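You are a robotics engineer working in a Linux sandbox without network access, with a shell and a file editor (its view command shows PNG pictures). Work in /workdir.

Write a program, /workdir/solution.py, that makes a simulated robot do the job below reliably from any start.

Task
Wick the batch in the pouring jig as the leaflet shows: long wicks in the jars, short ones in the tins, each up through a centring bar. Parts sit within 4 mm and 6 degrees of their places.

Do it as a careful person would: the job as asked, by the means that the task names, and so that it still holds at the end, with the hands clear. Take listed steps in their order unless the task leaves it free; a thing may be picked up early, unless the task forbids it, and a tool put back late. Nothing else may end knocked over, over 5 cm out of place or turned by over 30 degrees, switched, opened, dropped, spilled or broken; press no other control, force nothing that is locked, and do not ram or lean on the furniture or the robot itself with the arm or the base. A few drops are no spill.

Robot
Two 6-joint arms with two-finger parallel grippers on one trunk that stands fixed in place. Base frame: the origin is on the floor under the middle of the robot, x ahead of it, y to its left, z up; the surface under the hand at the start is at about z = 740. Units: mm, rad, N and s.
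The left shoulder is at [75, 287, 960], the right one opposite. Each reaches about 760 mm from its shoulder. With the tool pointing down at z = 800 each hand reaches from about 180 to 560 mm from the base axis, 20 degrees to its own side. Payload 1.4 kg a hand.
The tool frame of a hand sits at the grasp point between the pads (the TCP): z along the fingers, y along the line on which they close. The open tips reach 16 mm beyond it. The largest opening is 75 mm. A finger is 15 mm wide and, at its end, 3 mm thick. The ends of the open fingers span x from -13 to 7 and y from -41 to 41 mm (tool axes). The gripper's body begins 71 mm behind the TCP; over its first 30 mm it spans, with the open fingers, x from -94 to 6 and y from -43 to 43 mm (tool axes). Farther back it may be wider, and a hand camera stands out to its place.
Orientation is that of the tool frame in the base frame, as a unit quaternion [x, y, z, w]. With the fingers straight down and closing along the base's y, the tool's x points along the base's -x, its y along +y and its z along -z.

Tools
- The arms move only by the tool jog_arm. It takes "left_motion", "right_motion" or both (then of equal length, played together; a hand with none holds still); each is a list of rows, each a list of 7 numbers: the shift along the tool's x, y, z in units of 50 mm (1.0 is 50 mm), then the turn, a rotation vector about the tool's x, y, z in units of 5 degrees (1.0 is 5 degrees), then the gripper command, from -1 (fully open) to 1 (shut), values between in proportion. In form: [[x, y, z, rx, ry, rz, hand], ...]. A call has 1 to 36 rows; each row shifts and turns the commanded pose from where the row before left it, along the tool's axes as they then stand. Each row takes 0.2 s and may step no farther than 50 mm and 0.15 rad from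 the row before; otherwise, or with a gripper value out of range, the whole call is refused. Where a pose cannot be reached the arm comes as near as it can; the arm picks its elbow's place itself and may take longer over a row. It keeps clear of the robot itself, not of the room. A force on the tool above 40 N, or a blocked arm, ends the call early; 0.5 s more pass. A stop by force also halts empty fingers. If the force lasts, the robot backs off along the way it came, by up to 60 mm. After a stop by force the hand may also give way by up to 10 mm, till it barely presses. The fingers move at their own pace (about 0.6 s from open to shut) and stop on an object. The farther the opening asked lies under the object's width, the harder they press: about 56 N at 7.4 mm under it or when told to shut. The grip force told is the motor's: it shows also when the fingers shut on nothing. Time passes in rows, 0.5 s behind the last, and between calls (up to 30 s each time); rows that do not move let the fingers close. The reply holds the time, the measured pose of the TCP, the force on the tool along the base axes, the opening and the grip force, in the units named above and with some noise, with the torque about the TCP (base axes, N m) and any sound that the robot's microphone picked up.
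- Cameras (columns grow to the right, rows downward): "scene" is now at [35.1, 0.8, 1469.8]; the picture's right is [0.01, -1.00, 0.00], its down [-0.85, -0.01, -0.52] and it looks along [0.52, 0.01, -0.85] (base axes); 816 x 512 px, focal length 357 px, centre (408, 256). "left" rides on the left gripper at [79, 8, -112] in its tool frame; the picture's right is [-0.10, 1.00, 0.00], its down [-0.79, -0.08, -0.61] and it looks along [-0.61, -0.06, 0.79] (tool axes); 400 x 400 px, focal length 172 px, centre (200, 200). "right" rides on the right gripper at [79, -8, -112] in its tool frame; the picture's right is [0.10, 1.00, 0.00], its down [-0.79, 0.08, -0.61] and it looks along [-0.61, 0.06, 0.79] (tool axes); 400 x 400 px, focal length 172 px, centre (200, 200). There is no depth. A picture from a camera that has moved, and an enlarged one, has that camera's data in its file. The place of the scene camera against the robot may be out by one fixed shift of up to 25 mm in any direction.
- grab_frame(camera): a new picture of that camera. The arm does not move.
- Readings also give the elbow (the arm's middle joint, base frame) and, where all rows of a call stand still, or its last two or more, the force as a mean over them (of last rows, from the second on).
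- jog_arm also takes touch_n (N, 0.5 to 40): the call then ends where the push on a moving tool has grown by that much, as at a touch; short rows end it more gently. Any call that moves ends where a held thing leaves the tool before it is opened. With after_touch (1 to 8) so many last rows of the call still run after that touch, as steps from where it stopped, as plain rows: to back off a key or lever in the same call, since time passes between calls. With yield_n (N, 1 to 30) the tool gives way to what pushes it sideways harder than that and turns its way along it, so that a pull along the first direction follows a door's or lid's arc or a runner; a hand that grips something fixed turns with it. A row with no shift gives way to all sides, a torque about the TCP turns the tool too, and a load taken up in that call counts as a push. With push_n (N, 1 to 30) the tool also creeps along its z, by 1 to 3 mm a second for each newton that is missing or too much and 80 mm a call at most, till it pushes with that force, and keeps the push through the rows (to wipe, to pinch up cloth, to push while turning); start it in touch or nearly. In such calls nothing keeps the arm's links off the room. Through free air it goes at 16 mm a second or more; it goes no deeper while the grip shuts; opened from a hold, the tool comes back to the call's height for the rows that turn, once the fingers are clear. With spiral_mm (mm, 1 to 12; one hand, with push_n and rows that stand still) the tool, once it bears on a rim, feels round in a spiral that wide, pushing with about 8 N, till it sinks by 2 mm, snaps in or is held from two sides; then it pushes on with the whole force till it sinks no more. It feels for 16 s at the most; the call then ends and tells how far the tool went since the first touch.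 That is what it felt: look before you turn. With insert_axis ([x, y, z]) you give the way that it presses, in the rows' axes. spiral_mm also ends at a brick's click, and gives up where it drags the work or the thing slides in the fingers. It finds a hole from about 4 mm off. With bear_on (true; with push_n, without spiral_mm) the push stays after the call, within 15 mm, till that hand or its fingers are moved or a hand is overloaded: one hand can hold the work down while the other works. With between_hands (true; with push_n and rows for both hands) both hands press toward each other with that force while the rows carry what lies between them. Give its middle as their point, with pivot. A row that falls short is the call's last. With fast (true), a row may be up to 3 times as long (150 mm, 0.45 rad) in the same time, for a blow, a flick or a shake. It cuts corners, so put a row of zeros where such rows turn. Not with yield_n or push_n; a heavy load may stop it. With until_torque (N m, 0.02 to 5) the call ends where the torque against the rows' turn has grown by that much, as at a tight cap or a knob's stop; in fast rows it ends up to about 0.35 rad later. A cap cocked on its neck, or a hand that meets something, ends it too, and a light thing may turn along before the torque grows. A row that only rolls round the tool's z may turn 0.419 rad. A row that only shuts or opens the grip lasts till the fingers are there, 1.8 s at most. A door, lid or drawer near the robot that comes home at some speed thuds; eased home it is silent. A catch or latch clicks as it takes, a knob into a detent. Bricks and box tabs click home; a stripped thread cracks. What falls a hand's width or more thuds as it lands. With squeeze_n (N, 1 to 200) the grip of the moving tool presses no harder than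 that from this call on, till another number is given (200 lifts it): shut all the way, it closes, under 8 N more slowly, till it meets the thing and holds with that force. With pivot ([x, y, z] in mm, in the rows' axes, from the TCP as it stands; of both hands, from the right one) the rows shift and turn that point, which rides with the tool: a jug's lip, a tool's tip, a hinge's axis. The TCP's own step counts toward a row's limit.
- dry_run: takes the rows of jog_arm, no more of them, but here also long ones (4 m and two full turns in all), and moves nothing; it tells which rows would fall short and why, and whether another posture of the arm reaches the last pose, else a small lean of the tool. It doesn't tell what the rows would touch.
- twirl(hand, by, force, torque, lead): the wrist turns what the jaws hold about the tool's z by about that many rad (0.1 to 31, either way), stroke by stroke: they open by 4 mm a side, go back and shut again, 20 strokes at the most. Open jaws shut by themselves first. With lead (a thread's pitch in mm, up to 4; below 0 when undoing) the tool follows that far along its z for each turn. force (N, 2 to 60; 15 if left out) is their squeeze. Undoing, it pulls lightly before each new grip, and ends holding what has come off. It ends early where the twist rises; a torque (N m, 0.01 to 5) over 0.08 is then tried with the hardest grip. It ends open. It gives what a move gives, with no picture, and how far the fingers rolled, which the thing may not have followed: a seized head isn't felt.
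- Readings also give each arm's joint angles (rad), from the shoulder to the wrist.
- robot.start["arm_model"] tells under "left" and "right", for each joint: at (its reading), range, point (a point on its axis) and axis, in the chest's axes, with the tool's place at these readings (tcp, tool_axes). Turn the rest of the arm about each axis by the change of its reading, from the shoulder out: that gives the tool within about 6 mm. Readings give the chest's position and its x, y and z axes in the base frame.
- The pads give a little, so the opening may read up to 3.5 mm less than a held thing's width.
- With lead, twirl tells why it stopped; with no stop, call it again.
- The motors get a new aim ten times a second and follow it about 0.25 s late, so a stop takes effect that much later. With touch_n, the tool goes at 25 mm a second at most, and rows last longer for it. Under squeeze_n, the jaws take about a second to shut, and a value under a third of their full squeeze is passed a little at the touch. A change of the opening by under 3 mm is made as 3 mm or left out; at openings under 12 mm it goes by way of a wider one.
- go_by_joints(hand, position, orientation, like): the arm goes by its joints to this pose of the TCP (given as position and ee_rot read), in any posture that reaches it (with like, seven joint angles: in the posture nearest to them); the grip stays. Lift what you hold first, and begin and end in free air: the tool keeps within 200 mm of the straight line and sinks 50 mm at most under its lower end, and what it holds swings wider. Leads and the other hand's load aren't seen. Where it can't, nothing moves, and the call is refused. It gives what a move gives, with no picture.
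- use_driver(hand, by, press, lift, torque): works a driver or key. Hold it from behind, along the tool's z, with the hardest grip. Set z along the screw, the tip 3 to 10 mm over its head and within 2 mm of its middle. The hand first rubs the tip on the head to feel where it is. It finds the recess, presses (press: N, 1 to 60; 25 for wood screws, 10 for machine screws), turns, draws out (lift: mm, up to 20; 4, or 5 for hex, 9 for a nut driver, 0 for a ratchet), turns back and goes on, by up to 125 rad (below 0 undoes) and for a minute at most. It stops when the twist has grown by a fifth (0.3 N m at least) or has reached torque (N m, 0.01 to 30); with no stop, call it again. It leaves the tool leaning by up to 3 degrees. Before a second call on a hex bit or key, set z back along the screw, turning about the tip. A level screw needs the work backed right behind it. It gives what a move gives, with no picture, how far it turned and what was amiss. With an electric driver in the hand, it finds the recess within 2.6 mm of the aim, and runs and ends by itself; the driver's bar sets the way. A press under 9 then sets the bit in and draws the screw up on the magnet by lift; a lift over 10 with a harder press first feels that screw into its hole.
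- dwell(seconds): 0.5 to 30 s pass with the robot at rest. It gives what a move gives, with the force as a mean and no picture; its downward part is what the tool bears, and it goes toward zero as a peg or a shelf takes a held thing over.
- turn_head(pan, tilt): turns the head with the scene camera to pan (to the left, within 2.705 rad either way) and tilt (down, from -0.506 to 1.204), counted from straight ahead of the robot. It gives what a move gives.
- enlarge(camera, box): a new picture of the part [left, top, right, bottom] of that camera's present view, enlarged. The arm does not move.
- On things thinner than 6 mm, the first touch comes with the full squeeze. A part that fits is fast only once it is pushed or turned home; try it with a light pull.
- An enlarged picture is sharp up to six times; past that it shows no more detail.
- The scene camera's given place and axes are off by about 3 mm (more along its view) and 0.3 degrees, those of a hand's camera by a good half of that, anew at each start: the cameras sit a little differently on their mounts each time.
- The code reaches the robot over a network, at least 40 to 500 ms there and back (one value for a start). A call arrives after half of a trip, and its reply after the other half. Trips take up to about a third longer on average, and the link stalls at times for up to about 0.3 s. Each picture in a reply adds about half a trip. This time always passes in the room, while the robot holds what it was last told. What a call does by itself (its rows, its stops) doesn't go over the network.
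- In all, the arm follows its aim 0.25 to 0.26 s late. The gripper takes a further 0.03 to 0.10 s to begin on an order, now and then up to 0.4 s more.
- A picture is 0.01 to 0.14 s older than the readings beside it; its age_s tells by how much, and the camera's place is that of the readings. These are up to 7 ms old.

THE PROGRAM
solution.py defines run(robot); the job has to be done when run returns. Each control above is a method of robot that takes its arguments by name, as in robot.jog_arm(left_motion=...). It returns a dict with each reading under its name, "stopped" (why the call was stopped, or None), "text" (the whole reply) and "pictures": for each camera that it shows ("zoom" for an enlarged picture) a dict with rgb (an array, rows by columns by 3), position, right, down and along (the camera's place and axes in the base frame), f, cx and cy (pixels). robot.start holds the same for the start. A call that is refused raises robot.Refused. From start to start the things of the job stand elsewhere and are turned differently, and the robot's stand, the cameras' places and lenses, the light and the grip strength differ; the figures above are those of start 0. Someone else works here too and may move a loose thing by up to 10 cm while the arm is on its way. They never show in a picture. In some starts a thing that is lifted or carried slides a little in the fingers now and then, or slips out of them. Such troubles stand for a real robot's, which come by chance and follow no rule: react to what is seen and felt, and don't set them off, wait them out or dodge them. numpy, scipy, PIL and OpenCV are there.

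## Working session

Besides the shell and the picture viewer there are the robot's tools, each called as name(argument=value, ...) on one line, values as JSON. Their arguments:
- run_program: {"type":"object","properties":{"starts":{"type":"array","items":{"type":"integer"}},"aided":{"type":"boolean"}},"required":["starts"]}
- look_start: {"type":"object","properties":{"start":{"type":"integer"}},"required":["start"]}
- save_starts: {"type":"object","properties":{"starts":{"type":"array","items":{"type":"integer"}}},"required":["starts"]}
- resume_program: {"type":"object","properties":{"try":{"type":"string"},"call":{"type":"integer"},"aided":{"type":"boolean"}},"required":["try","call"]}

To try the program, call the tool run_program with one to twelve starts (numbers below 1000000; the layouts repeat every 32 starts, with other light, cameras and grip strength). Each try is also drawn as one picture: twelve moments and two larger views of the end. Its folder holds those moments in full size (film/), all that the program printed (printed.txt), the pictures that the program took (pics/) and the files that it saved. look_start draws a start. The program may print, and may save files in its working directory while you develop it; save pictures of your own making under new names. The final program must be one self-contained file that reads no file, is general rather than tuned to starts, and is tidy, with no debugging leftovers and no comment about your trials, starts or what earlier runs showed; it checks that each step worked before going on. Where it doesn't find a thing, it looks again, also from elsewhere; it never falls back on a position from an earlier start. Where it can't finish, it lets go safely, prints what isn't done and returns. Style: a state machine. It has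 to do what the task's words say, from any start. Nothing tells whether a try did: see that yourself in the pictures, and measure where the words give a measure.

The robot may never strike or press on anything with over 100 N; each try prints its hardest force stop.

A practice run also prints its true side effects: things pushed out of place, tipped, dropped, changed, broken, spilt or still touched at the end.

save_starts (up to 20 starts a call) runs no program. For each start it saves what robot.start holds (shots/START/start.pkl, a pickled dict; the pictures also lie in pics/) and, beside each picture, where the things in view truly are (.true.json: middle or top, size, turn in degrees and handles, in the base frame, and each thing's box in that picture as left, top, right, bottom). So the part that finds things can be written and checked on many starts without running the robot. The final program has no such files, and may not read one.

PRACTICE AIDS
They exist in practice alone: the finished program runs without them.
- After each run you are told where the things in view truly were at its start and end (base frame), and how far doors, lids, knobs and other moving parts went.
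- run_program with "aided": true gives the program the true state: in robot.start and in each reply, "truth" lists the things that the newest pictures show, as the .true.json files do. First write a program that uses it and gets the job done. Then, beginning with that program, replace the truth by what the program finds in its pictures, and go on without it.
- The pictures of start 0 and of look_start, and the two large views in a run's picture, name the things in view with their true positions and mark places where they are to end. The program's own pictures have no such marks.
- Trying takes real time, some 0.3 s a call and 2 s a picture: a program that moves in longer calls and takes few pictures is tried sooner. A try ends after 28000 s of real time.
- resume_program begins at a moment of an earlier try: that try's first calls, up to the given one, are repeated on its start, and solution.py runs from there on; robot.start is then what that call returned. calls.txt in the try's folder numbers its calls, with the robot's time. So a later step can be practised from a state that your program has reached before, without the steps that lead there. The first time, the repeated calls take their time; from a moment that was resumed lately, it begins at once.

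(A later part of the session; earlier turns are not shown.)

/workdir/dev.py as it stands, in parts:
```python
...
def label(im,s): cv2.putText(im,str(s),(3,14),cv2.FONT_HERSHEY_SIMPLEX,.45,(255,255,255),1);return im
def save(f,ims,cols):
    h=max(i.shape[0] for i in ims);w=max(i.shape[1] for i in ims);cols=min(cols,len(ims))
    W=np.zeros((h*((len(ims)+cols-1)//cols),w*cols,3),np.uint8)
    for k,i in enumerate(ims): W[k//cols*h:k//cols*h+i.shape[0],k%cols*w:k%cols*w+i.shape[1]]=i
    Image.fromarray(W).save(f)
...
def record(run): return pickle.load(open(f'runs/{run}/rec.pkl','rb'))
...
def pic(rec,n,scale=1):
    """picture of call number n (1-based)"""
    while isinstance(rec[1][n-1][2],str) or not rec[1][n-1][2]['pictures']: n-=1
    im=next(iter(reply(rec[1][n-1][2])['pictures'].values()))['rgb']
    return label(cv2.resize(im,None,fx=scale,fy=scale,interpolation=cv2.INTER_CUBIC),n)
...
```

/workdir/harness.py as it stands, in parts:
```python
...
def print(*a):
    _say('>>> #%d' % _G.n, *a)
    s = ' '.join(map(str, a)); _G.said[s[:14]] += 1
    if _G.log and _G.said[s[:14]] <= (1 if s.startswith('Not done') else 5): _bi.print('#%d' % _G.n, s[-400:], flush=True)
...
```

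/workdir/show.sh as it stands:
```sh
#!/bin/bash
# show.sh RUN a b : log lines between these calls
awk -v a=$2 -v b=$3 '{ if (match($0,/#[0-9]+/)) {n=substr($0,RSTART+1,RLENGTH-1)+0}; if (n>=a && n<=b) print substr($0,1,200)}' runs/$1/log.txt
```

```bash
cd /workdir && export OMP_NUM_THREADS=1 OPENBLAS_NUM_THREADS=1 && ./show.sh 023_start96 160 330 | cut -c1-190; echo; ./show.sh 023_start105 122 142 | cut -c1-190;  ./show.sh 023_start105 267 330 | cut -c1-190
```

```text
  #162 settle True n=3 from [ 0.  -2.8  0.7] to [ 0.  -0.6 -1.7 -0.1  0.3 -0.6]
  #163 glide [-1.1  0.8  1.2  0.1  0.2 -0.3] F [-1.4 -0.7  3. ]
  #167 check True s=0.91 loc [ 0.6 -0.3 -0.7 -0.2 -0.   0. ] | off [ 0.3  0.   0.2  0.6  0.3 -0. ] top [ 0.5 -0.4  0.2] fits 0.91/0.91 true-est [-0.4  0.2  0.3] tilt 0/0.7
#167 t=254 CHOOSE jar at [326.6 -72.3] -> 4 right tilt 0 az 120/-75 open 74 gap 31/23
  #171 part True s=0.92 loc [ 0.1 -0.2 -0.5  0.1  0.1 -0.3] |  true-est [-0.1 -0.1 -0. ] tilt 0/0.0
  #174 part True s=0.93 loc [-0.3  0.5  0.2 -0.  -0.   0.2] |  true-est [-0.3 -0.1 -0. ] tilt 0/0.0
  #175 settle True n=0 from [-0.4  0.7 -0.8] to [-0.4  0.7 -0.8  0.   0.1 -0. ]
  #178 part True s=0.92 loc [ 0.5 -0.6 -0.   0.  -0.1 -0. ] |  true-est [-0.4 -0.  -0. ] tilt 0/0.0
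  #178 settle True n=0 from [-0.9 -0.2 -1.1] to [-0.9 -0.2 -1.1 -0.1 -0.1  0.2]
>>> #184 STAGED drop jar 0
>>> #185 Setback: the jar has left the fingers
#192 SURVEY {'jar': 2, 'bar': 5, 'short wick': 2, 'long wick': 3} [0, 1, 0, 1, 0]
#196 SEARCH [ 195.7  -46.  1004.5] [ 0.4  0.  -1.8 -0.2 -0.2  0.2] {'jar': 2, 'bar': 5, 'short wick': 2, 'long wick': 3} 10371.0
#201 SEARCH [ 397.2 -148.2 1008.4] [ 0.   1.3 -0.7  0.1 -0.1  0.1] {'jar': 3, 'bar': 5, 'short wick': 2, 'long wick': 3} 7961.0
#201 t=324 CHOOSE jar at [337.  -9.] -> 4 right tilt 0 az 135/-75 open 74 gap 24/23
  #205 part True s=0.97 loc [ 0.5 -1.1 -1.4 -0.2  0.2 -0.3] |  true-est [ 0.4 -0.  -0. ] tilt 0/0.0
  #208 part True s=0.96 loc [ 0.6 -0.8 -0.   0.1 -0.2 -0.1] |  true-est [ 0.2 -0.3 -0. ] tilt 0/0.0
  #209 settle True n=0 from [ 0.2  0.1 -0.6] to [ 0.2  0.1 -0.6  0.1  0.1  0.2]
  #212 part True s=0.9 loc [-0.9  0.6 -0.3  0.   0.1  0.4] |  true-est [-0.   0.7 -0. ] tilt 0/0.0
  #214 settle True n=2 from [0.2 2.9 0.2] to [-0.8  0.9  1.   0.1 -0.3  0.3]
  #218 load True s=0.91 loc [ 1.3 -1.1 -0.8 -0.1 -0.  -0.3] | hold [-1.   0.5 56.6] axis [  0.5  -0.4 -57.3] open 53.6 fits 0.91/0.91 true-est [ 0.3 -0.  -0.1] tilt 0/0.3
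  #222 load True s=0.88 loc [ 0.2  0.5  0.1 -0.1 -0.1  0.1] | hold [-1.1  0.8 56.5] axis [  0.6  -0.7 -57.3] open 53.6 fits 0.88/0.89 true-est [-0.5 -0.6  1.4] tilt 0/0.2
  #223 glide [-1.  -1.4 -3.3 -0.2  0.5 -0.2] F [-0.9  0.8 -0.9]
  #225 load True s=0.86 loc [ 0.2 -0.2  0.3 -0.1 -0.  -0.1] | hold [-0.9  0.8 56.6] axis [  0.5  -0.7 -57.3] open 53.6 fits 0.86/0.87 true-est [0.1 0.2 1. ] tilt 1/0.5
  #230 settle True n=5 from [-1.4 -1.3  0.5] to [-0.6 -0.4 -0.8 -0.2  0.2 -0.2]
  #231 glide [0.2 0.1 1.1 0.  0.2 0.3] F [0.1 0.6 2.3]
  #235 check True s=0.87 loc [ 0.5 -0.4 -0.6 -0.  -0.1 -0. ] | off [-0.4  0.1 -0.6  0.5  0.1 -0. ] top [-0.2 -0.5 -0.6] fits 0.87/0.92 true-est [0.3 0.2 1.1] tilt 0/0.5
#235 t=379 CHOOSE jar at [401.1 195.4] -> 0 left tilt 0 az 75/75 open 74 gap 19/14
  #240 part True s=0.94 loc [ 0.6  1.3  1.9 -0.3 -0.4  0.1] |  true-est [-0.  -0.4 -0. ] tilt 0/0.0
  #243 part True s=0.95 loc [ 0.1  0.2  0.9 -0.1 -0.1  0. ] |  true-est [ 0.1 -0.4 -0. ] tilt 0/0.0
  #244 settle True n=0 from [ 0.2 -0.2 -2.7] to [ 0.2 -0.2 -2.7  0.3  0.  -0.1]
  #247 part True s=0.88 loc [-0.2 -0.6  0.   0.  -0.1 -0.2] |  true-est [ 0.1 -0.5 -0. ] tilt 0/0.0
  #250 settle True n=3 from [ 0.9 -0.4 -2.3] to [-1.1 -0.9 -0.3 -0.1 -0.3  0.1]
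  #254 load True s=0.9 loc [-0.1 -0.3 -0.1  0.1 -0.   0. ] | hold [-0.5  0.2 53.9] axis [  0.   -0.3 -57.3] open 53.6 fits 0.90/0.89 true-est [ 0.  -0.3  0.3] tilt 0/0.3
  #257 load True s=0.89 loc [-0.   1.7 -0.2  0.1 -0.2  0.1] | hold [-0.4  0.1 53.9] axis [ -0.1  -0.2 -57.3] open 53.6 fits 0.89/0.89 true-est [-0.5 -0.2  0.5] tilt 1/0.5
  #258 glide [-2.7  0.3 -2.6  0.   0.4  0.1] F [ 0.6 -0.6 -0.1]
  #260 load True s=0.88 loc [-0.3  0.1 -0.1 -0.   0.   0. ] | hold [-0.4  0.1 53.9] axis [ -0.1  -0.3 -57.3] open 53.6 fits 0.88/0.87 true-est [ 0.  -0.2  0.5] tilt 0/0.3
  #264 settle True n=4 from [-2.2  0.3  1. ] to [-0.5  0.1  0.2  0.   0.2 -0.3]
  #265 glide [-1.3 -0.6  1.9  0.   0.3  0. ] F [1.  0.7 3.2]
  #269 check True s=0.93 loc [-0.2 -0.3 -0.3 -0.1  0.1 -0.1] | off [-0.5 -0.1 -0.5 -0.  -0.3  0. ] top [-0.9 -0.  -0.5] fits 0.93/0.87 true-est [-0.3  0.   1. ] tilt 0/0.3
#269 t=429 CHOOSE jar at [566.9 118.3] -> 2 left tilt 24 az -15/-45 open 74 gap 19/18
  #273 part True s=0.96 loc [-0.4  0.8 -0.1 -0.2 -0.1  0.2] |  true-est [ 0.7  0.3 -0. ] tilt 0/0.0
  #276 part True s=0.96 loc [ 0.  -0.7  0.4 -0.1 -0.   0. ] |  true-est [ 0.8  0.1 -0. ] tilt 0/0.0
  #277 settle True n=0 from [ 0.8 -0.4 -0.3] to [ 0.8 -0.4 -0.3 -0.  -0.1 -0.1]
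  #280 part True s=0.8 loc [-0.3 -1.2 -0.  -0.  -0.2 -0.3] |  true-est [ 1.1  0.  -0. ] tilt 0/0.0
  #285 settle True n=5 from [-0.  -1.8 -1.3] to [-0.8  0.2 -1.5 -0.1 -0.1 -0.3]
  #289 load True s=0.74 loc [-0.5 -0.5 -0.6  0.1  0.1 -0. ] | hold [21.7 -0.  49.5] axis [-23.3   0.  -52.4] open 52.7 fits 0.74/0.74 true-est [ 0.9  0.3 -0.1] tilt 0/0.1
>>> #290 STOPPED stopped in row 12 (left hand): the held thing left the tool; the commanded pose is now the measured one
TEXT ['stopped in row 12 (left hand): the held thing left the tool; the commanded pose is now the measured one']
>>> #291 Setback: the jar has left the fingers
  #293 check False s=0.39 loc [ 0.5  0.9 -0.7 -0.  -0.2  0.1] | off [-0.7 -1.5 -0.1  1.2 -0.4  0. ] top [-1.2 -2.9 -0.1] fits 0.39/0.40 true-est [ 17.9 -10.8   0.6] tilt 76/1.2
  #296 check False s=0.25 loc [-0.1  1.6 -1.7  0.2 -0.1  0.2] | off [-1.2 -0.6 -0.9  1.2 -1.4  0. ] top [-2.9 -2.  -0.9] fits 0.25/0.43 true-est [ 19.1 -11.7   1.4] tilt 76/1.9
  #299 check False s=0.35 loc [-1.  -1.7 -0.9  0.  -0.2 -0.3] | off [ 0.3 -0.1  0.   0.3  0.6 -0. ] top [ 1.  -0.4  0. ] fits 0.35/0.46 true-est [ 16.4 -12.8   0.5] tilt 76/0.6
  #302 check False s=0.41 loc [-0.9 -1.5 -0.5 -0.   0.  -0. ] | off [ 1.   0.1  0.5 -0.3  2.2 -0. ] top [3.6 0.4 0.4] fits 0.41/0.42 true-est [ 14.7 -13.2   0.1] tilt 76/2.2
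>>> #302 Setback: the jar does not show at its place
#309 SURVEY {'bar': 5, 'short wick': 2, 'long wick': 3} [1, 1, 0, 1, 1]
#313 SEARCH [549.2 169.4 907.9] [ 0.3  1.  -0.2 -0.   0.2  0.4] {'bar': 5, 'short wick': 2, 'long wick': 3, 'jar': 1} 8154.0
#313 t=494 CHOOSE jar at [ 527.6 -307.2] -> 2 right tilt 32 az 75/45 open 65 gap 10/17
  #318 part False s=0.0 loc [ 1.7 -0.8  1.3  0.5 -0.2 -0.2] |  true-est [-22.8 144.2  13. ] tilt 0/0.0
>>> #318 Setback: the jar or a thing near it is not where it was
#325 SURVEY {'bar': 5, 'short wick': 2, 'long wick': 3} [1, 1, 0, 1, 1]
#329 SEARCH [ 484.6 -389.9 1007.7] [ 0.1 -0.6  0.2  0.2 -0.2 -0.1] {'bar': 5, 'short wick': 2, 'long wick': 3} 10657.0

  #125 check True s=0.95 loc [-0.1  0.1 -0.7 -0.1  0.   0.1] | off [ 0.6  0.1  0.7  0.   0.5 -0. ] top [1.  0.  0.7] fits 0.95/0.89 true-est [ 0.2 -0.  -0.2] tilt 0/0.5
#125 t=221 CHOOSE jar at [468.  -34.5] -> 4 right tilt 0 az -75/90 open 74 gap 18/35
  #129 part True s=0.95 loc [-1.4 -0.5 -0.9 -0.1  0.2  0.1] |  true-est [-0.3 -0.1  0. ] tilt 0/0.0
  #132 part True s=0.9 loc [-0.7 -0.5 -0.1  0.2 -0.1 -0.1] |  true-est [-0.  -0.1  0. ] tilt 0/0.0
  #133 settle True n=0 from [-0.7  0.4 -1.2] to [-0.7  0.4 -1.2  0.2 -0.1  0. ]
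  #136 part True s=0.89 loc [ 0.4 -0.5 -0.1 -0.   0.1  0.1] |  true-est [-0.3 -0.2  0. ] tilt 0/0.0
  #136 settle True n=0 from [-0.4  0.6 -0.5] to [-0.4  0.6 -0.5  0.   0.1  0.1]
  #140 load True s=0.8 loc [-0.4  0.4 -0.6 -0.1  0.1  0.1] | hold [ 0.5  0.3 51.3] axis [ -0.2  -0.4 -57.3] open 52.6 fits 0.80/0.83 true-est [-0.4  0.  -0.1] tilt 1/0.9
>>> #141 STOPPED stopped in row 14 (right hand): the held thing left the tool; the commanded pose is now the measured one
TEXT ['stopped in row 14 (right hand): the held thing left the tool; the commanded pose is now the measured one']
>>> #142 Setback: the jar has left the fingers
  #267 check True s=0.89 loc [-0.1  0.4  0.5 -0.1 -0.1  0. ] | off [-0.4 -0.1  0.3 -0.1 -0.  -0. ] top [-0.4 -0.   0.3] fits 0.89/0.91 true-est [-0.6  0.1  0.2] tilt 0/0.1
#267 t=480 CHOOSE jar at [553.  -24.3] -> [ 249.3 -180.5  767. ] left tilt 132 az -50/-90 open 65 gap 3/21
  #271 part True s=0.88 loc [-0.8  1.3 -0.8  0.6  0.  -0.7] |  true-est [-5.5  4.5 -1. ] tilt 90/90.0
  #274 part True s=0.89 loc [-0.3 -0.3 -0.4 -0.3  0.   0.1] |  true-est [-1.4  4.2 -1. ] tilt 90/90.0
  #281 settle True n=6 from [ -4.3  -0.3 -10.8] to [ 0.4  0.6  0.6  0.3 -0.3  0. ]
  #284 part True s=0.84 loc [-0.3  0.5  0.5  0.1  0.1 -0.1] |  true-est [-0.7  3.4 -1. ] tilt 90/90.0
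  #288 settle True n=4 from [ 4.9 -4.6 10.4] to [-1.2  0.6 -1.4  0.2  0.6  0. ]
  #292 load True s=0.97 loc [-0.4 -2.1 -0.3  0.2 -0.1 -0.4] | hold [ 39.4   1.3 -37.2] axis [-42.9  -1.   37.9] open 53.6 fits 0.97/0.93 true-est [-3.1  4.2 -2.3] tilt 91/91.1
>>> #293 STOPPED stopped in row 10 (left hand): the held thing left the tool; the commanded pose is now the measured one
TEXT ['stopped in row 10 (left hand): the held thing left the tool; the commanded pose is now the measured one']
>>> #294 Setback: the jar has left the fingers
#301 SURVEY {'jar': 1, 'bar': 5, 'short wick': 2, 'long wick': 3} [1, 1, 1, 1, 0]
#301 t=536 CHOOSE jar at [509.  -39.7] -> 4 right tilt 24 az 30/60 open 74 gap 19/30
  #305 part True s=0.95 loc [ 0.6 -1.2 -0.  -0.2  0.1 -0. ] |  true-est [0.2 0.5 0. ] tilt 0/0.0
  #308 part True s=0.91 loc [-0.3  0.5 -0.  -0.1  0.   0.2] |  true-est [0.1 0.9 0. ] tilt 0/0.0
  #309 settle True n=0 from [0.  0.8 1.4] to [ 0.   0.8  1.4 -0.1  0.1  0.4]
  #312 part True s=0.82 loc [ 0.2 -0.2  0.4 -0.  -0.1  0.3] |  true-est [-0.4  0.7  0. ] tilt 0/0.0
  #313 settle True n=1 from [0.1 0.8 1.6] to [-1.  -0.2 -1.   0.3 -0.   0.2]
  #317 load True s=0.86 loc [-0.4 -0.1 -0.5 -0.2  0.1  0.1] | hold [16.5 -0.5 47.3] axis [-22.8   0.5 -52.6] open 52.9 fits 0.86/0.84 true-est [-0.5  0.1 -0.9] tilt 1/1.0
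>>> #318 STOPPED stopped in row 16 (right hand): the held thing left the tool; the commanded pose is now the measured one
TEXT ['stopped in row 16 (right hand): the held thing left the tool; the commanded pose is now the measured one']
>>> #319 Setback: the jar has left the fingers
#326 SURVEY {'bar': 5, 'short wick': 2, 'long wick': 3, 'jar': 1} [1, 1, 1, 1, 0]
#330 TOPPLED jar [ 574.1 -173.1  767. ] -1.2636060914770395 true-est [-0.8 -0.2  0. ] tilt 90/90.0
#330 t=589 CHOOSE jar at [ 540.1 -172.3] -> [ 504.9 -115.   767. ] right tilt 114 az -1/-90 open 74 gap 14/33
```

View /workdir/runs/023_start96/film.png

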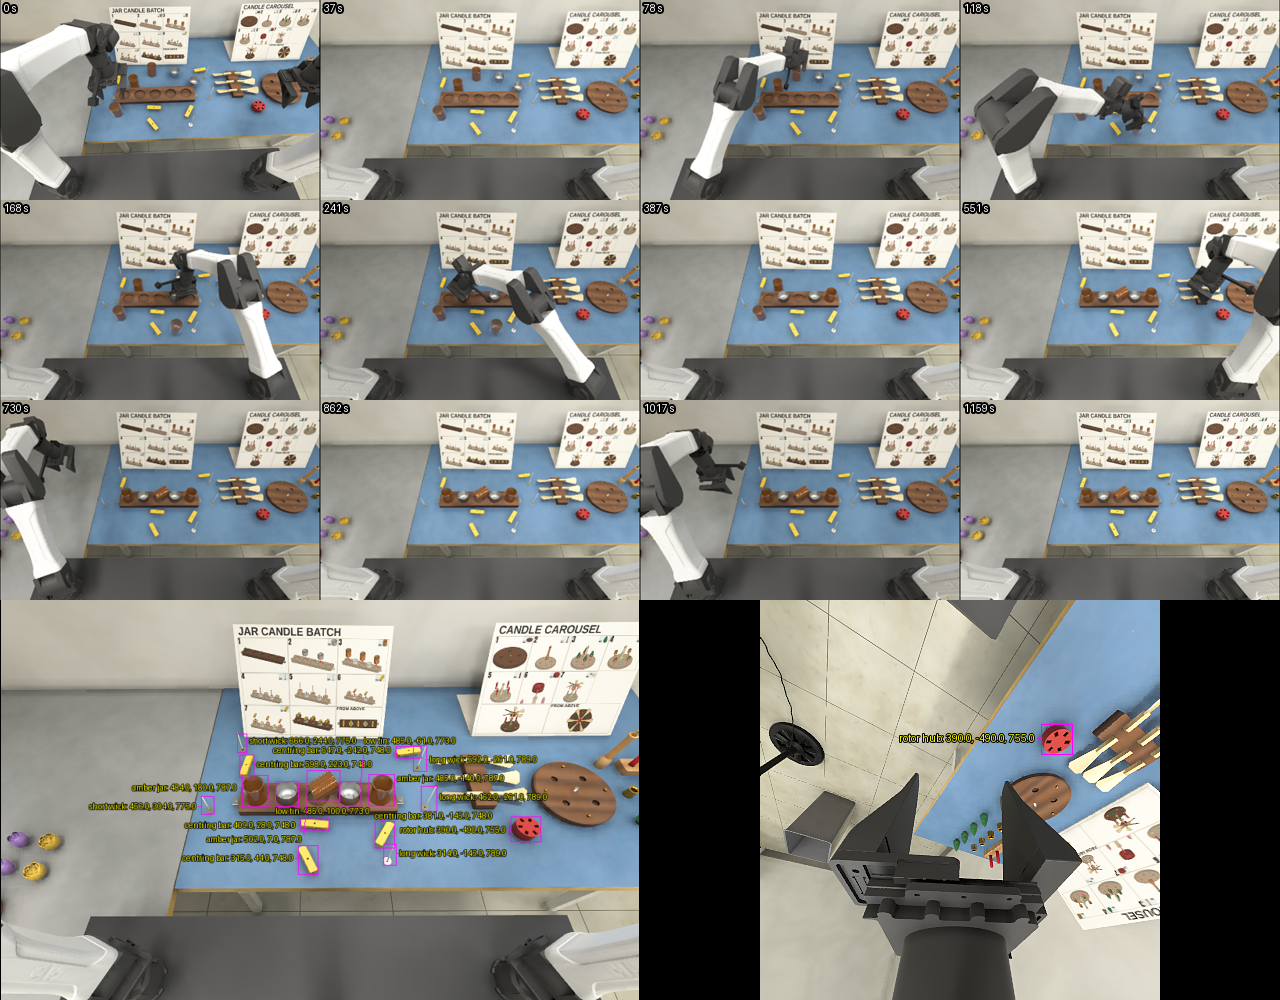

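```bash
cd /workdir && export OMP_NUM_THREADS=1 OPENBLAS_NUM_THREADS=1 && cat > t62.py <<'EOF'
from dev import *
ims=[]
for a in sys.argv[1:]:
    run,n=a.split(':'); n=int(n); rec=record(run); print(a)
    for k in range(n-6,n+2):
        nm,kw,r=rec[1][k-1]
        if nm in('jog_arm','go_by_joints'):
            h='left' if 'left_motion' in kw or kw.get('hand')=='left' else 'right'
            print('  ',k,nm,len(kw.get(h+'_motion',[])),kw.get('squeeze_n'),'t',r['t'],'pos',r[h+'_position'],'open',r[h+'_opening'],'grip',r[h+'_gripper_force'],'F',r[h+'_force'],r['stopped'] and 'STOP')
        elif nm=='enlarge':
            J=[t for t in r['truth'] if t['name']=='amber jar' and t['centre'][2]>776 and t['centre'][2] not in (787,)]
            print('  ',k,[(t['centre'],t['tilt']) for t in J]); ims.append(label(cv2.resize(pic(rec,k),(400,400),interpolation=cv2.INTER_AREA),'       '+run))
save('v/m.png',ims,4)
EOF
python3 t62.py 023_start96:290 023_start105:141 023_start105:293 023_start105:318 023_start106:223 022_start63:197 021_start12:236 | cut -c1-190; grep -h "load" runs/02*/log.txt | grep -o "open 5[0-9.]*" | sort | uniq -c
```

```text
023_start96:290
   284 jog_arm 3 None t 451.4 pos [557.5, 136.9, 793.9] open 73.5 grip 0.0 F [-3.0, 0.6, 0.3] None
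   285 jog_arm 3 None t 452.7 pos [558.7, 136.6, 791.8] open 73.5 grip 0.2 F [-4.3, 1.0, 0.7] None
   286 jog_arm 2 25.0 t 454.8 pos [559.5, 136.4, 792.3] open 52.7 grip 22.6 F [-4.6, 0.7, 0.4] None
   287 jog_arm 6 None t 456.7 pos [558.1, 137.6, 812.1] open 52.7 grip 23.1 F [0.4, 0.4, -1.5] None
   289 [([557.0, 134.0, 793.0], 0)]
   290 jog_arm 12 None t 461.7 pos [484.2, 25.4, 865.4] open 32.5 grip 0.1 F [1.7, -1.3, 0.3] STOP
   291 jog_arm 2 25.0 t 463.2 pos [484.3, 25.5, 865.4] open 74.4 grip 0.1 F [1.5, -0.9, 0.4] None
023_start105:141
   136 []
   137 jog_arm 2 25.0 t 245.8 pos [476.4, -40.5, 792.1] open 52.6 grip 23.7 F [-2.8, -1.6, 0.8] None
   138 jog_arm 6 None t 247.8 pos [474.5, -42.9, 812.3] open 52.6 grip 23.6 F [-0.5, 0.1, -2.1] None
   140 [([472.0, -42.0, 794.0], 1)]
   141 jog_arm 31 None t 252.9 pos [426.0, -107.2, 871.8] open 33.1 grip 0.1 F [1.3, 1.5, -0.1] STOP
   142 jog_arm 2 25.0 t 254.5 pos [425.7, -106.8, 871.7] open 73.8 grip 0.1 F [-1.8, -1.1, -0.1] None
023_start105:293
   287 jog_arm 3 None t 516.0 pos [590.0, -82.8, 775.8] open 65.9 grip 0.0 F [-6.0, 4.0, 0.2] None
   288 jog_arm 3 None t 517.4 pos [591.6, -83.0, 778.2] open 65.9 grip 0.1 F [-3.4, 2.2, 1.8] None
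   289 jog_arm 2 25.0 t 519.1 pos [591.8, -82.9, 778.3] open 53.6 grip 22.8 F [-3.4, 2.0, -0.2] None
   290 jog_arm 6 None t 521.1 pos [590.4, -80.3, 796.4] open 53.6 grip 22.5 F [5.6, -3.9, -3.7] None
   292 [([577.0, -54.0, 783.0], 91)]
   293 jog_arm 20 None t 526.4 pos [488.6, -171.0, 846.6] open 18.7 grip 0.1 F [-1.6, 0.8, -0.4] STOP
   294 jog_arm 2 25.0 t 528.4 pos [489.2, -170.3, 846.9] open 65.2 grip 0.1 F [-3.1, 2.4, -0.9] None
023_start105:318
   312 []
   313 jog_arm 3 None t 560.8 pos [517.4, -44.8, 795.3] open 73.8 grip 0.0 F [1.2, 0.3, 0.4] None
   314 jog_arm 2 25.0 t 563.4 pos [514.8, -45.6, 791.4] open 52.9 grip 24.7 F [-2.9, -1.7, 1.9] None
   315 jog_arm 6 None t 565.4 pos [511.6, -47.6, 812.4] open 52.9 grip 23.9 F [-0.5, 0.2, -1.8] None
   317 [([512.0, -47.0, 794.0], 1)]
   318 jog_arm 21 None t 571.4 pos [431.7, -202.4, 862.0] open 20.9 grip 0.0 F [0.1, 0.0, -0.7] STOP
   319 jog_arm 2 25.0 t 573.0 pos [431.6, -202.2, 862.1] open 73.8 grip 0.0 F [0.6, 1.0, -0.4] None
023_start106:223
   217 jog_arm 10 None t 383.3 pos [454.3, 421.5, 767.8] open 74.5 grip 0.0 F [0.4, -0.9, 1.9] None
   219 []
   220 jog_arm 2 25.0 t 387.0 pos [453.6, 421.4, 765.6] open 53.3 grip 23.4 F [0.6, 0.3, 1.9] None
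   221 jog_arm 6 None t 389.5 pos [453.2, 422.4, 791.1] open 49.7 grip 20.2 F [-0.8, -0.3, -1.1] None
   223 []
   224 jog_arm 2 25.0 t 392.2 pos [452.5, 422.2, 791.5] open 73.6 grip 0.3 F [-0.5, 0.4, -1.9] None
022_start63:197
   191 jog_arm 3 None t 289.9 pos [634.9, 222.3, 781.2] open 73.6 grip 0.1 F [3.1, -1.2, -1.7] None
   192 jog_arm 3 None t 291.2 pos [637.9, 219.8, 785.1] open 73.6 grip 0.1 F [-1.2, 0.8, -1.2] None
   193 jog_arm 2 25.0 t 293.1 pos [638.9, 219.3, 786.7] open 53.6 grip 23.8 F [2.1, 0.0, -1.3] None
   194 jog_arm 6 None t 295.0 pos [634.1, 219.9, 803.7] open 53.6 grip 24.0 F [-0.1, 0.9, -3.0] None
   196 [([629.0, 221.0, 790.0], 1)]
   197 jog_arm 19 None t 298.7 pos [635.5, 220.0, 884.1] open 19.0 grip 0.0 F [-4.9, 1.0, -1.8] STOP
   198 jog_arm 2 25.0 t 300.2 pos [635.5, 219.9, 884.3] open 73.8 grip 0.1 F [-0.5, 0.1, 1.0] None
021_start12:236
   230 jog_arm 3 None t 340.1 pos [553.3, -21.1, 798.3] open 74.4 grip 0.0 F [-4.0, -1.2, 0.1] None
   231 jog_arm 3 None t 341.4 pos [554.1, -21.1, 799.4] open 74.4 grip 0.1 F [2.3, 2.2, -0.7] None
   232 jog_arm 2 25.0 t 343.6 pos [553.5, -21.5, 799.0] open 53.2 grip 25.7 F [3.2, 2.6, -0.4] None
   233 jog_arm 6 None t 345.5 pos [549.3, -23.8, 816.4] open 53.2 grip 25.4 F [-0.4, -0.3, -2.7] None
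   235 [([547.0, -27.0, 791.0], 1)]
   236 jog_arm 16 None t 348.8 pos [531.5, -33.4, 841.5] open 23.3 grip 0.1 F [-1.7, -1.3, -0.1] STOP
   237 jog_arm 2 25.0 t 350.3 pos [530.3, -32.9, 840.7] open 73.5 grip 0.0 F [-2.0, -0.4, -0.1] None
      2 open 51.8
      3 open 52.0
     12 open 52.1
     27 open 52.2
      5 open 52.3
     53 open 52.4
     62 open 52.5
     31 open 52.6
     38 open 52.7
     62 open 52.8
     58 open 52.9
     50 open 53.0
     69 open 53.1
     72 open 53.2
     44 open 53.3
     60 open 53.4
     40 open 53.5
     77 open 53.6
      3 open 53.8
```

View /workdir/v/m.png

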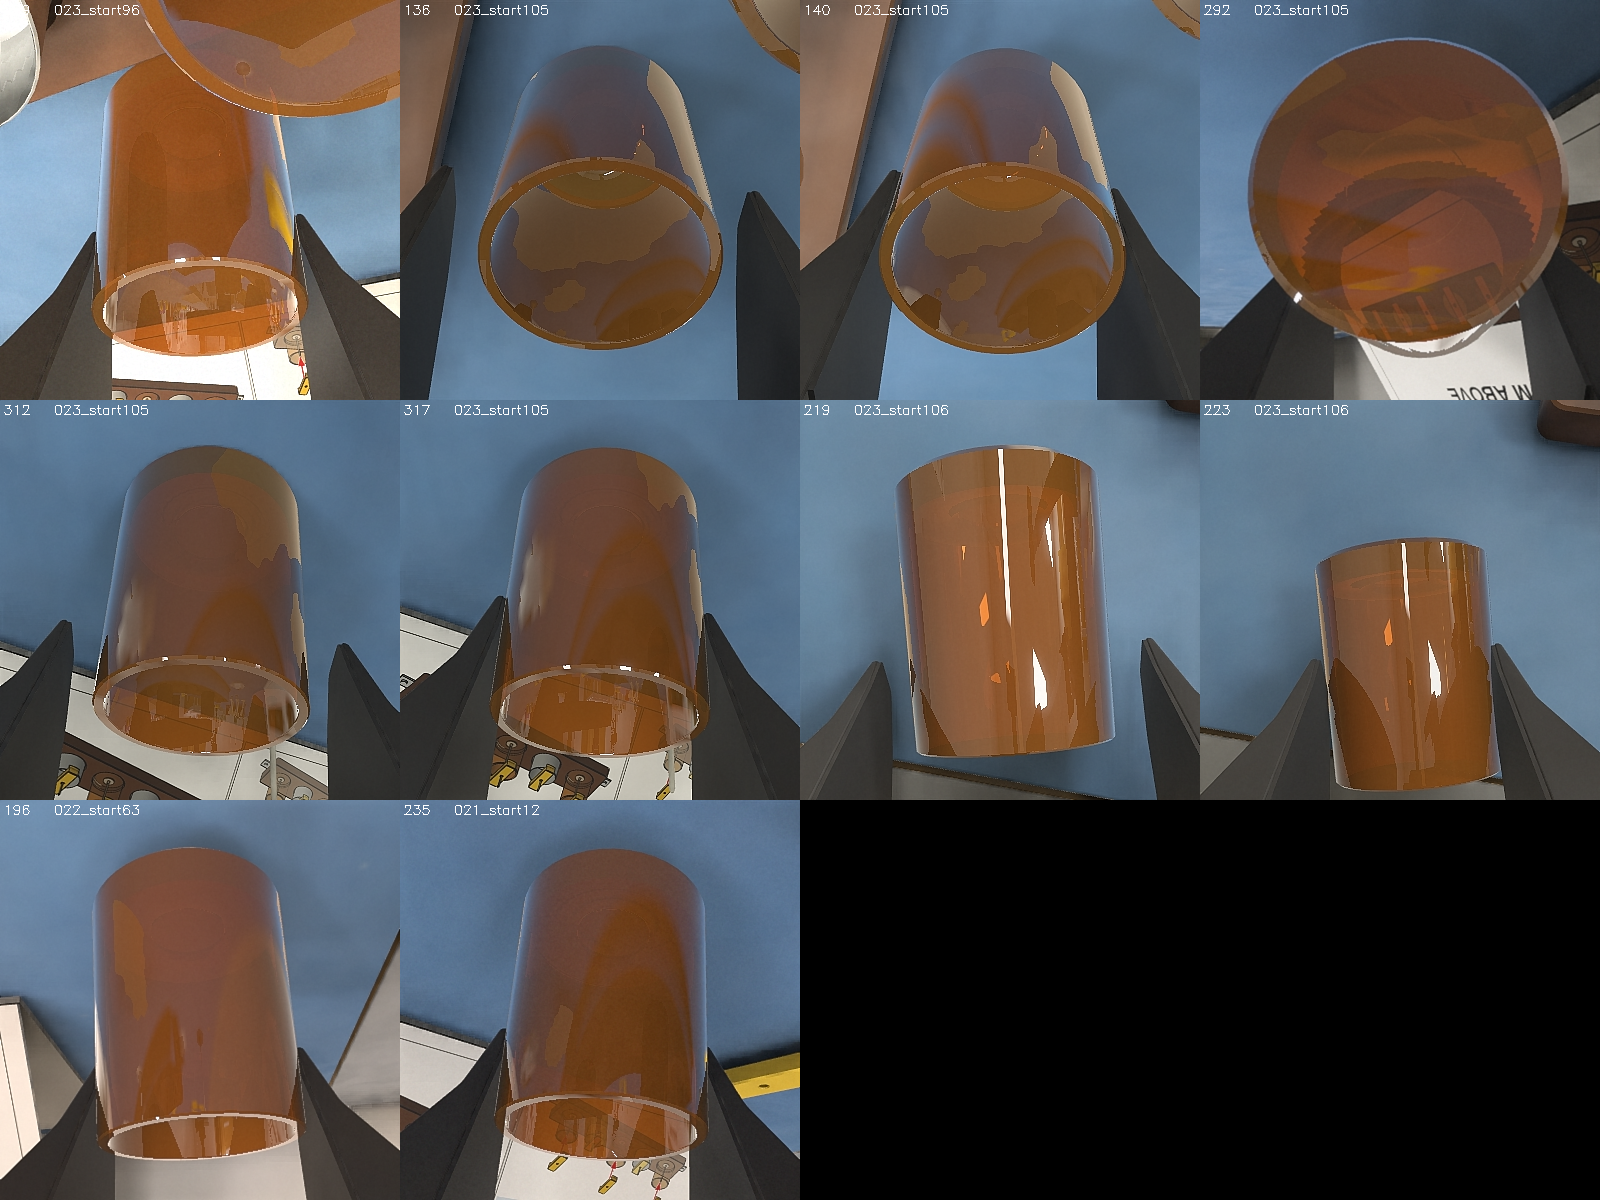

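```bash
cd /workdir && export OMP_NUM_THREADS=1 OPENBLAS_NUM_THREADS=1 && ./show.sh 023_start106 295 402 | grep -v "settle\|glide" | cut -c1-200; echo; ./show.sh 023_start100 372 450 | grep -v "settle\|glide" | cut -c1-200; echo; ./show.sh 023_start101 408 436 | cut -c1-200
```

```text
>>> #295 STAGED aside short wick
  #298 load True s=0.69 loc [ 0.   0.1  0.1 -0.  -0.1  0. ] | hold [ 0.3  0.  59.4] axis [  0.8   0.  -57.3] open 1.3 fits 0.97/1.00 true-est [0.9 0.1 0.2] tilt 1/0.3
  #304 check False s=0.12 loc [ 0.7  0.8 -0.9  0.1  0.   0.2] | off [0. 0. 0. 0. 0. 0.] top [0. 0. 0.] fits 0.97/1.00 true-est [-1.   1.   1.3] tilt 14/0.0
  #307 check False s=0.44 loc [-1.7  0.3 -0.7  0.2  0.1 -0.2] | off [-1.   0.5 -0.   8.  -3.4  0. ] top [-5.2 -9.3 -0.8] fits 0.97/1.00 true-est [2.1 5.4 1.7] tilt 14/8.7
  #310 check False s=0.43 loc [ 0.2 -0.  -0.3 -0.1 -0.1  0.2] | off [-0.9  0.5 -0.  -3.2 -5.3 -0. ] top [-7.4  4.4 -0.4] fits 0.97/1.00 true-est [ 3.1 -1.5  1.5] tilt 14/6.2
  #313 check False s=0.19 loc [ 0.2 -0.3 -0.4  0.2 -0.1 -0.3] | off [-1.3  0.1 -0.  -3.6 -1.9  0.1] top [-3.7  4.5 -0.2] fits 0.97/1.00 true-est [ 1.5 -1.3  1.4] tilt 14/4.1
>>> #313 Setback: the short wick does not show at its place
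#320 SURVEY {'bar': 5, 'short wick': 1, 'long wick': 3} [1, 1, 1, 1, 1]
#324 SEARCH [ 198.5  214.4 1010. ] [ 0.1  1.   0.5  0.  -0.2  0.2] {'bar': 5, 'short wick': 1, 'long wick': 3} 13574.0
#328 SEARCH [ 411.2   99.9 1010.1] [-0.4  0.5 -0.2  0.3 -0.  -0.1] {'bar': 5, 'short wick': 1, 'long wick': 3} 9889.0
#332 SEARCH [ 222.9  390.6 1010.4] FAILED {'bar': 5, 'short wick': 1, 'long wick': 3} 8598.0
#337 SEARCH [ 281.8   28.4 1008.2] [ 2.2 -5.  -1.7 -0.8 -0.2 -0.3] {'bar': 5, 'short wick': 2, 'long wick': 3} 7417.0
#337 TOPPLED short wick [154.3 115.1 745.8] -93.67869134413601 true-est [228.   80.8  48.2] tilt 14/96.9
#337 t=607 CHOOSE short wick at [510.2 180.6] -> 1 left tilt 0 az -105/0 open 30 gap 46/9
  #343 part True s=1.0 loc [-1.5  0.1 -0.7 -0.2  0.2  0.3] |  true-est [-0.1  0.4  0. ] tilt 0/0.0
  #346 part True s=1.0 loc [-0.3  0.   0.  -0.   0.   0. ] |  true-est [-0.1  0.4  0. ] tilt 0/0.0
  #350 part True s=0.94 loc [ 0.   0.3 -0.1  0.1  0.  -0.1] |  true-est [-0.1  0.5  0. ] tilt 0/0.0
  #354 load True s=1.0 loc [-0.3 -0.2 -0.9 -0.  -0.   0.1] | hold [-0.7  0.1 58.1] axis [  0.2  -0.1 -57.3] open 1.4 fits 1.00/1.00 true-est [ 0.1 -0.2  0.1] tilt 0/0.2
  #357 load True s=1.0 loc [ 0.  -0.4 -0.3  0.1 -0.  -0.2] | hold [-0.7  0.  58.1] axis [  0.2  -0.  -57.3] open 1.4 fits 1.00/1.00 true-est [-0.4 -0.3  0.1] tilt 0/0.3
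  #360 load True s=1.0 loc [ 0.2 -0.1  0.4 -0.  -0.   0. ] | hold [-0.6 -0.  58.1] axis [  0.2   0.  -57.3] open 1.4 fits 1.00/1.00 true-est [ 0.2 -0.4  0.8] tilt 0/0.4
  #364 load True s=0.34 loc [ 0.7  1.3  0.2  0.1 -0.1  0.3] | hold [-0.6 -0.  58.1] axis [  0.2   0.  -57.3] open 1.4 fits 1.00/1.00 true-est [0.4 2.3 0.1] tilt 1/1.2
  #371 check False s=0.42 loc [ 0.4  0.1 -0.6 -0.1  0.1 -0.1] | off [0. 0. 0. 0. 0. 0.] top [0. 0. 0.] fits 1.00/1.00 true-est [-2.  -0.   0.3] tilt 0/0.0
  #374 check True s=0.73 loc [-1.4  0.1 -0.4  0.1  0.  -0.1] | off [11.6 -0.  -0.   0.6 -7.2  0. ] top [ 2.8 -0.8 -0.6] fits 1.00/1.00 true-est [-0.2  0.4  3.6] tilt 7/7.2
  #377 check True s=0.71 loc [-0.1 -0.2 -0.4 -0.  -0.3  0.2] | off [11.5 -0.5  0.   0.1 -7.2  0. ] top [ 2.8 -0.6 -0.5] fits 1.00/1.00 true-est [-0.2  0.5  3.6] tilt 7/7.2
  #380 check True s=0.73 loc [ 0.4 -0.1  0.2  0.1 -0.  -0.3] | off [11.7 -0.2  0.   0.3 -7.3 -0. ] top [ 2.8 -0.6 -0.6] fits 1.00/1.00 true-est [-0.3  0.4  3.6] tilt 7/7.3
>>> #380 Trying again: the short wick sits badly
#380 t=694 CHOOSE short wick at [395.1 194.4] -> 1 left tilt 0 az -90/0 open 30 gap 11/9
  #384 part True s=0.93 loc [-0.6  0.  -0.9 -0.1  0.   0.1] |  true-est [-0.   2.   3.6] tilt 7/6.8
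  #387 part True s=0.88 loc [-0.1  0.1  0.4  0.1 -0.1  0.1] |  true-est [0.1 2.  3.3] tilt 7/6.9
  #391 part False s=0.46 loc [-0.3 -1.7 -0.1 -0.1  0.1 -0.3] |  true-est [-3.5  3.1  0.5] tilt 0/7.2
>>> #391 Setback: the short wick is not between the fingers
  #393 check False s=0.22 loc [-0.  -0.1 -0.  -0.  -0.  -0. ] | off [0. 0. 0. 0. 0. 0.] top [0. 0. 0.] fits 1.00/1.00 true-est [-2.  -0.   0.3] tilt 0/0.0
  #396 check False s=0.39 loc [ 0.4 -0.5 -0.2  0.1 -0.2 -0.1] | off [ 6.1  6.6  0.   6.7 -5.1  0. ] top [-0.1 -1.6 -0.8] fits 1.00/1.00 true-est [-5.  -2.6  0.7] tilt 0/8.5
  #399 check True s=0.66 loc [-0.3  0.7 -0.6  0.1  0.2 -0.2] | off [11.6 -0.8 -0.  -0.6 -7.1 -0. ] top [ 3.  -0.  -0.5] fits 1.00/1.00 true-est [-0.3  0.4  3.6] tilt 7/7.1
  #402 check True s=0.81 loc [ 0.2 -0.2 -0.1 -0.1 -0.1  0.2] | off [-1.3  0.2 -0.   0.6 -0.2  0. ] top [-1.5 -0.6 -0. ] fits 1.00/1.00 true-est [-0.6  0.2  0.3] tilt 0/0.7
>>> #402 Setback: no hand can take the short wick

  #377 check False s=0.1 loc [ 0.   0.3 -0.3  0.  -0.   0. ] | off [0. 0. 0. 0. 0. 0.] top [0. 0. 0.] fits 0.91/0.94 true-est [  6.  -15.   -0.7] tilt 25/0.0
  #380 check False s=None loc [-0.3  1.4 -0.7  0.  -0.1  0.1] | off [ -1.9  -7.    0.   10.1 -13.1   0.1] top [-24. -24.  -4.] fits 0.91/0.94 true-est [18.9  0.5  1.3] tilt 25/16.5
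  #383 check False s=0.83 loc [ 0.1  1.2  0.2 -0.1 -0.1  0.1] | off [-0.9  5.3 -0.  14.1  2.1  0. ] top [  2.7 -18.5  -3. ] fits 0.91/0.94 true-est [ 5.1 -8.4  0.8] tilt 25/14.2
  #386 check True s=0.48 loc [ 1.  -0.7  0.2 -0.  -0.1 -0.1] | off [ 2.5 -1.3  0.  18.7  7.3  0. ] top [ 14.8 -32.6  -6. ] fits 0.91/0.94 true-est [-2.6  2.   2.3] tilt 25/20.1
>>> #386 Trying again: the long wick sits badly
#386 t=566 CHOOSE long wick at [ 384.4 -145.2] -> 4 right tilt 0 az 15/120 open 30 gap 12/10
  #390 part False s=0.39 loc [ 0.7  1.6 -0.5  0.  -0.4  0.1] |  true-est [-2.4  1.7  2.4] tilt 25/19.8
>>> #390 Setback: the long wick or a thing near it is not where it was
  #392 check False s=0.22 loc [ 0.   0.1 -0.   0.  -0.  -0. ] | off [0. 0. 0. 0. 0. 0.] top [0. 0. 0.] fits 0.91/0.94 true-est [  6.  -15.   -0.7] tilt 25/0.0
  #395 check True s=0.59 loc [ 0.1 -0.6 -0.5 -0.   0.1 -0.3] | off [ 7.4  1.7  0.  20.1  1.7 -0.2] top [ 10.2 -31.9  -6. ] fits 0.91/0.94 true-est [-2.7  0.1  2.3] tilt 25/20.1
  #398 check False s=0.69 loc [ 0.7  1.   0.3 -0.1 -0.   0.1] | off [ 1.9  0.9 -0.  19.2  7.3 -0.2] top [ 14.1 -31.2  -6.2] fits 0.91/0.94 true-est [-2.   0.2  2.4] tilt 25/20.5
  #401 check True s=0.44 loc [ 0.6 -0.5 -0.7  0.1 -0.  -0.4] | off [ 2.9 -2.1 -0.  17.9  7.3 -0.2] top [ 15.  -32.2  -5.5] fits 0.91/0.94 true-est [-3.   2.1  2.1] tilt 25/19.3
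>>> #401 Trying again: the long wick sits badly
#401 t=592 CHOOSE long wick at [ 384.8 -146. ] -> 4 right tilt 0 az 45/120 open 30 gap 9/10
  #405 part False s=None loc [-0.2  1.3  0.4  0.  -0.2  0.3] |  true-est [-2.7  3.2  1.9] tilt 25/18.6
>>> #405 Setback: the long wick or a thing near it is not where it was
  #407 check False s=0.0 loc [ 0.   0.  -0.1 -0.  -0.   0. ] | off [0. 0. 0. 0. 0. 0.] top [0. 0. 0.] fits 0.91/0.94 true-est [  6.  -15.   -0.7] tilt 25/0.0
  #410 check False s=0.72 loc [-0.1 -0.5 -0.3  0.  -0.  -0.2] | off [ 9.6  4.7  0.  17.1  6.3  0.1] top [ 20.2 -24.   -4.9] fits 0.91/0.94 true-est [-8.9 -5.3  1.8] tilt 25/18.2
  #413 check True s=0.8 loc [-0.   1.2 -0.1  0.  -0.4  0.3] | off [-2.2  6.  -0.  22.7 10.3  0. ] top [ 14.9 -31.7  -9.2] fits 0.91/0.94 true-est [-0.3 -2.2  3.9] tilt 25/25.0
  #416 check True s=0.77 loc [ 0.3  0.5  0.4 -0.1  0.1  0.1] | off [-0.9  3.9  0.  21.7  9.2 -0.1] top [ 14.3 -32.2  -8.2] fits 0.91/0.94 true-est [-0.7 -0.9  3.4] tilt 25/23.6
>>> #416 Trying again: the long wick sits badly
#416 t=614 CHOOSE long wick at [ 380.9 -140. ] -> 4 right tilt 16 az 30/45 open 30 gap 10/9
  #420 part True s=1.0 loc [-0.3  1.2  0.9 -0.  -0.1  0.1] |  true-est [-3.4 -2.8  3.2] tilt 25/24.6
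  #423 part True s=1.0 loc [ 0.4  0.2  0.2 -0.  -0.  -0. ] |  true-est [-3.4 -3.   3.1] tilt 25/24.9
  #427 part True s=1.0 loc [ 0.4  0.2  0.2 -0.  -0.  -0. ] |  true-est [-3.4 -3.   3.1] tilt 25/24.9
  #431 load True s=1.0 loc [ 0.1 -0.3  0.5  0.   0.   0. ] | hold [22.   0.3 82.9] axis [-16.   0. -55.] open 1.6 fits 1.00/1.00 true-est [-2.  -2.5  3.6] tilt 25/25.4
  #434 load True s=0.91 loc [ 0.2 -0.8 -0.7  0.   0.2 -0.3] | hold [22.8  0.2 82.7] axis [-16.4   0.1 -54.9] open 1.6 fits 0.91/1.00 true-est [-2.7 -1.7  4.1] tilt 0/0.5
  #437 load True s=1.0 loc [ 0.5  0.2  0.4  0.  -0.1 -0. ] | hold [22.3  0.2 82.8] axis [-16.1   0.  -55. ] open 1.6 fits 1.00/1.00 true-est [-1.9 -1.6  4.2] tilt 1/0.5
  #441 load True s=None loc [-0.  -0.8  0.4 -0.1 -0.1  0. ] | hold [22.3  0.2 82.8] axis [-16.1   0.  -55. ] open 1.6 fits 1.00/1.00 true-est [-2.2 -2.8  5. ] tilt 0/0.4
  #450 check False s=1.0 loc [-0.1 -0.1 -0.4 -0.   0.1 -0.1] | off [0. 0. 0. 0. 0. 0.] top [0. 0. 0.] fits 1.00/1.00 true-est [-1.  -1.   0.3] tilt 0/0.0

  #410 load True s=0.88 loc [ 0.5  1.2 -1.1  0.2  0.2 -0.4] | hold [ 1.5  0.1 84.3] axis [ -0.4  -0.1 -57.3] open 1.7 fits 0.98/1.00 true-est [-0.7  0.1 -0.3] tilt 0/0.5
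  #411 glide [ 0.9  1.5 -0.4  0.1 -0.1  0.1] F [3.2 3.4 0.5]
  #413 load True s=0.96 loc [-0.3  0.4 -0.2 -0.   0.2  0. ] | hold [ 1.4  0.1 84.3] axis [ -0.3  -0.1 -57.3] open 1.7 fits 0.96/1.00 true-est [-1.1  0.9 -1.6] tilt 0/0.3
  #414 settle True n=1 from [-0.1  2.3  3.1] to [-0.1 -0.8 -1.3 -0.1  0.3  0.1]
  #415 glide [-1.9  1.4 -3.4 -0.1  0.2  0.1] F [-0.2  0.3  0.9]
  #417 load True s=0.94 loc [ 0.2 -0.1 -0.  -0.   0.  -0.2] | hold [ 1.4  0.1 84.3] axis [ -0.3  -0.1 -57.3] open 1.7 fits 0.96/1.00 true-est [-0.3 -0.5 -0.8] tilt 0/0.2
  #419 settle True n=2 from [-1.8  1.2  0.4] to [ 0.2  0.5 -0.2  0.   0.  -0.2]
  #420 glide [ 5.   0.9  5.4  0.1 -1.  -0.2] F [2.7 2.1 6. ]
  #424 check False s=0.17 loc [-0.3  1.2 -0.5 -0.   0.1  0.2] | off [0. 0. 0. 0. 0. 0.] top [0. 0. 0.] fits 0.96/1.00 true-est [-1.  -4.   1.3] tilt 11/0.0
  #427 check True s=0.93 loc [-0.   1.2 -0.2 -0.1  0.   0.1] | off [ 2.   5.2  0.  10.2 -3.1  0. ] top [ -3.3 -12.1  -1.7] fits 0.96/1.00 true-est [-0.4 -0.5  2.1] tilt 11/10.6
  #430 check True s=0.81 loc [ 0.3  0.1  0.2  0.3 -0.2  0.1] | off [ 1.9  5.1 -0.  10.2 -3.4 -0. ] top [ -3.9 -12.3  -1.7] fits 0.96/1.00 true-est [ 0.  -0.4  2.2] tilt 11/10.8
  #433 check True s=0.9 loc [ 0.9 -0.5 -1.  -0.1  0.1 -0.4] | off [ 2.2  5.1  0.  10.1 -4.1  0. ] top [ -4.7 -12.   -1.8] fits 0.96/1.00 true-est [ 0.3 -0.6  2.2] tilt 11/10.9
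>>> #433 Trying again: the long wick sits badly
#433 t=718 CHOOSE long wick at [443.2 -28.5] -> 4 right tilt 0 az -60/120 open 18 gap 8/9
```

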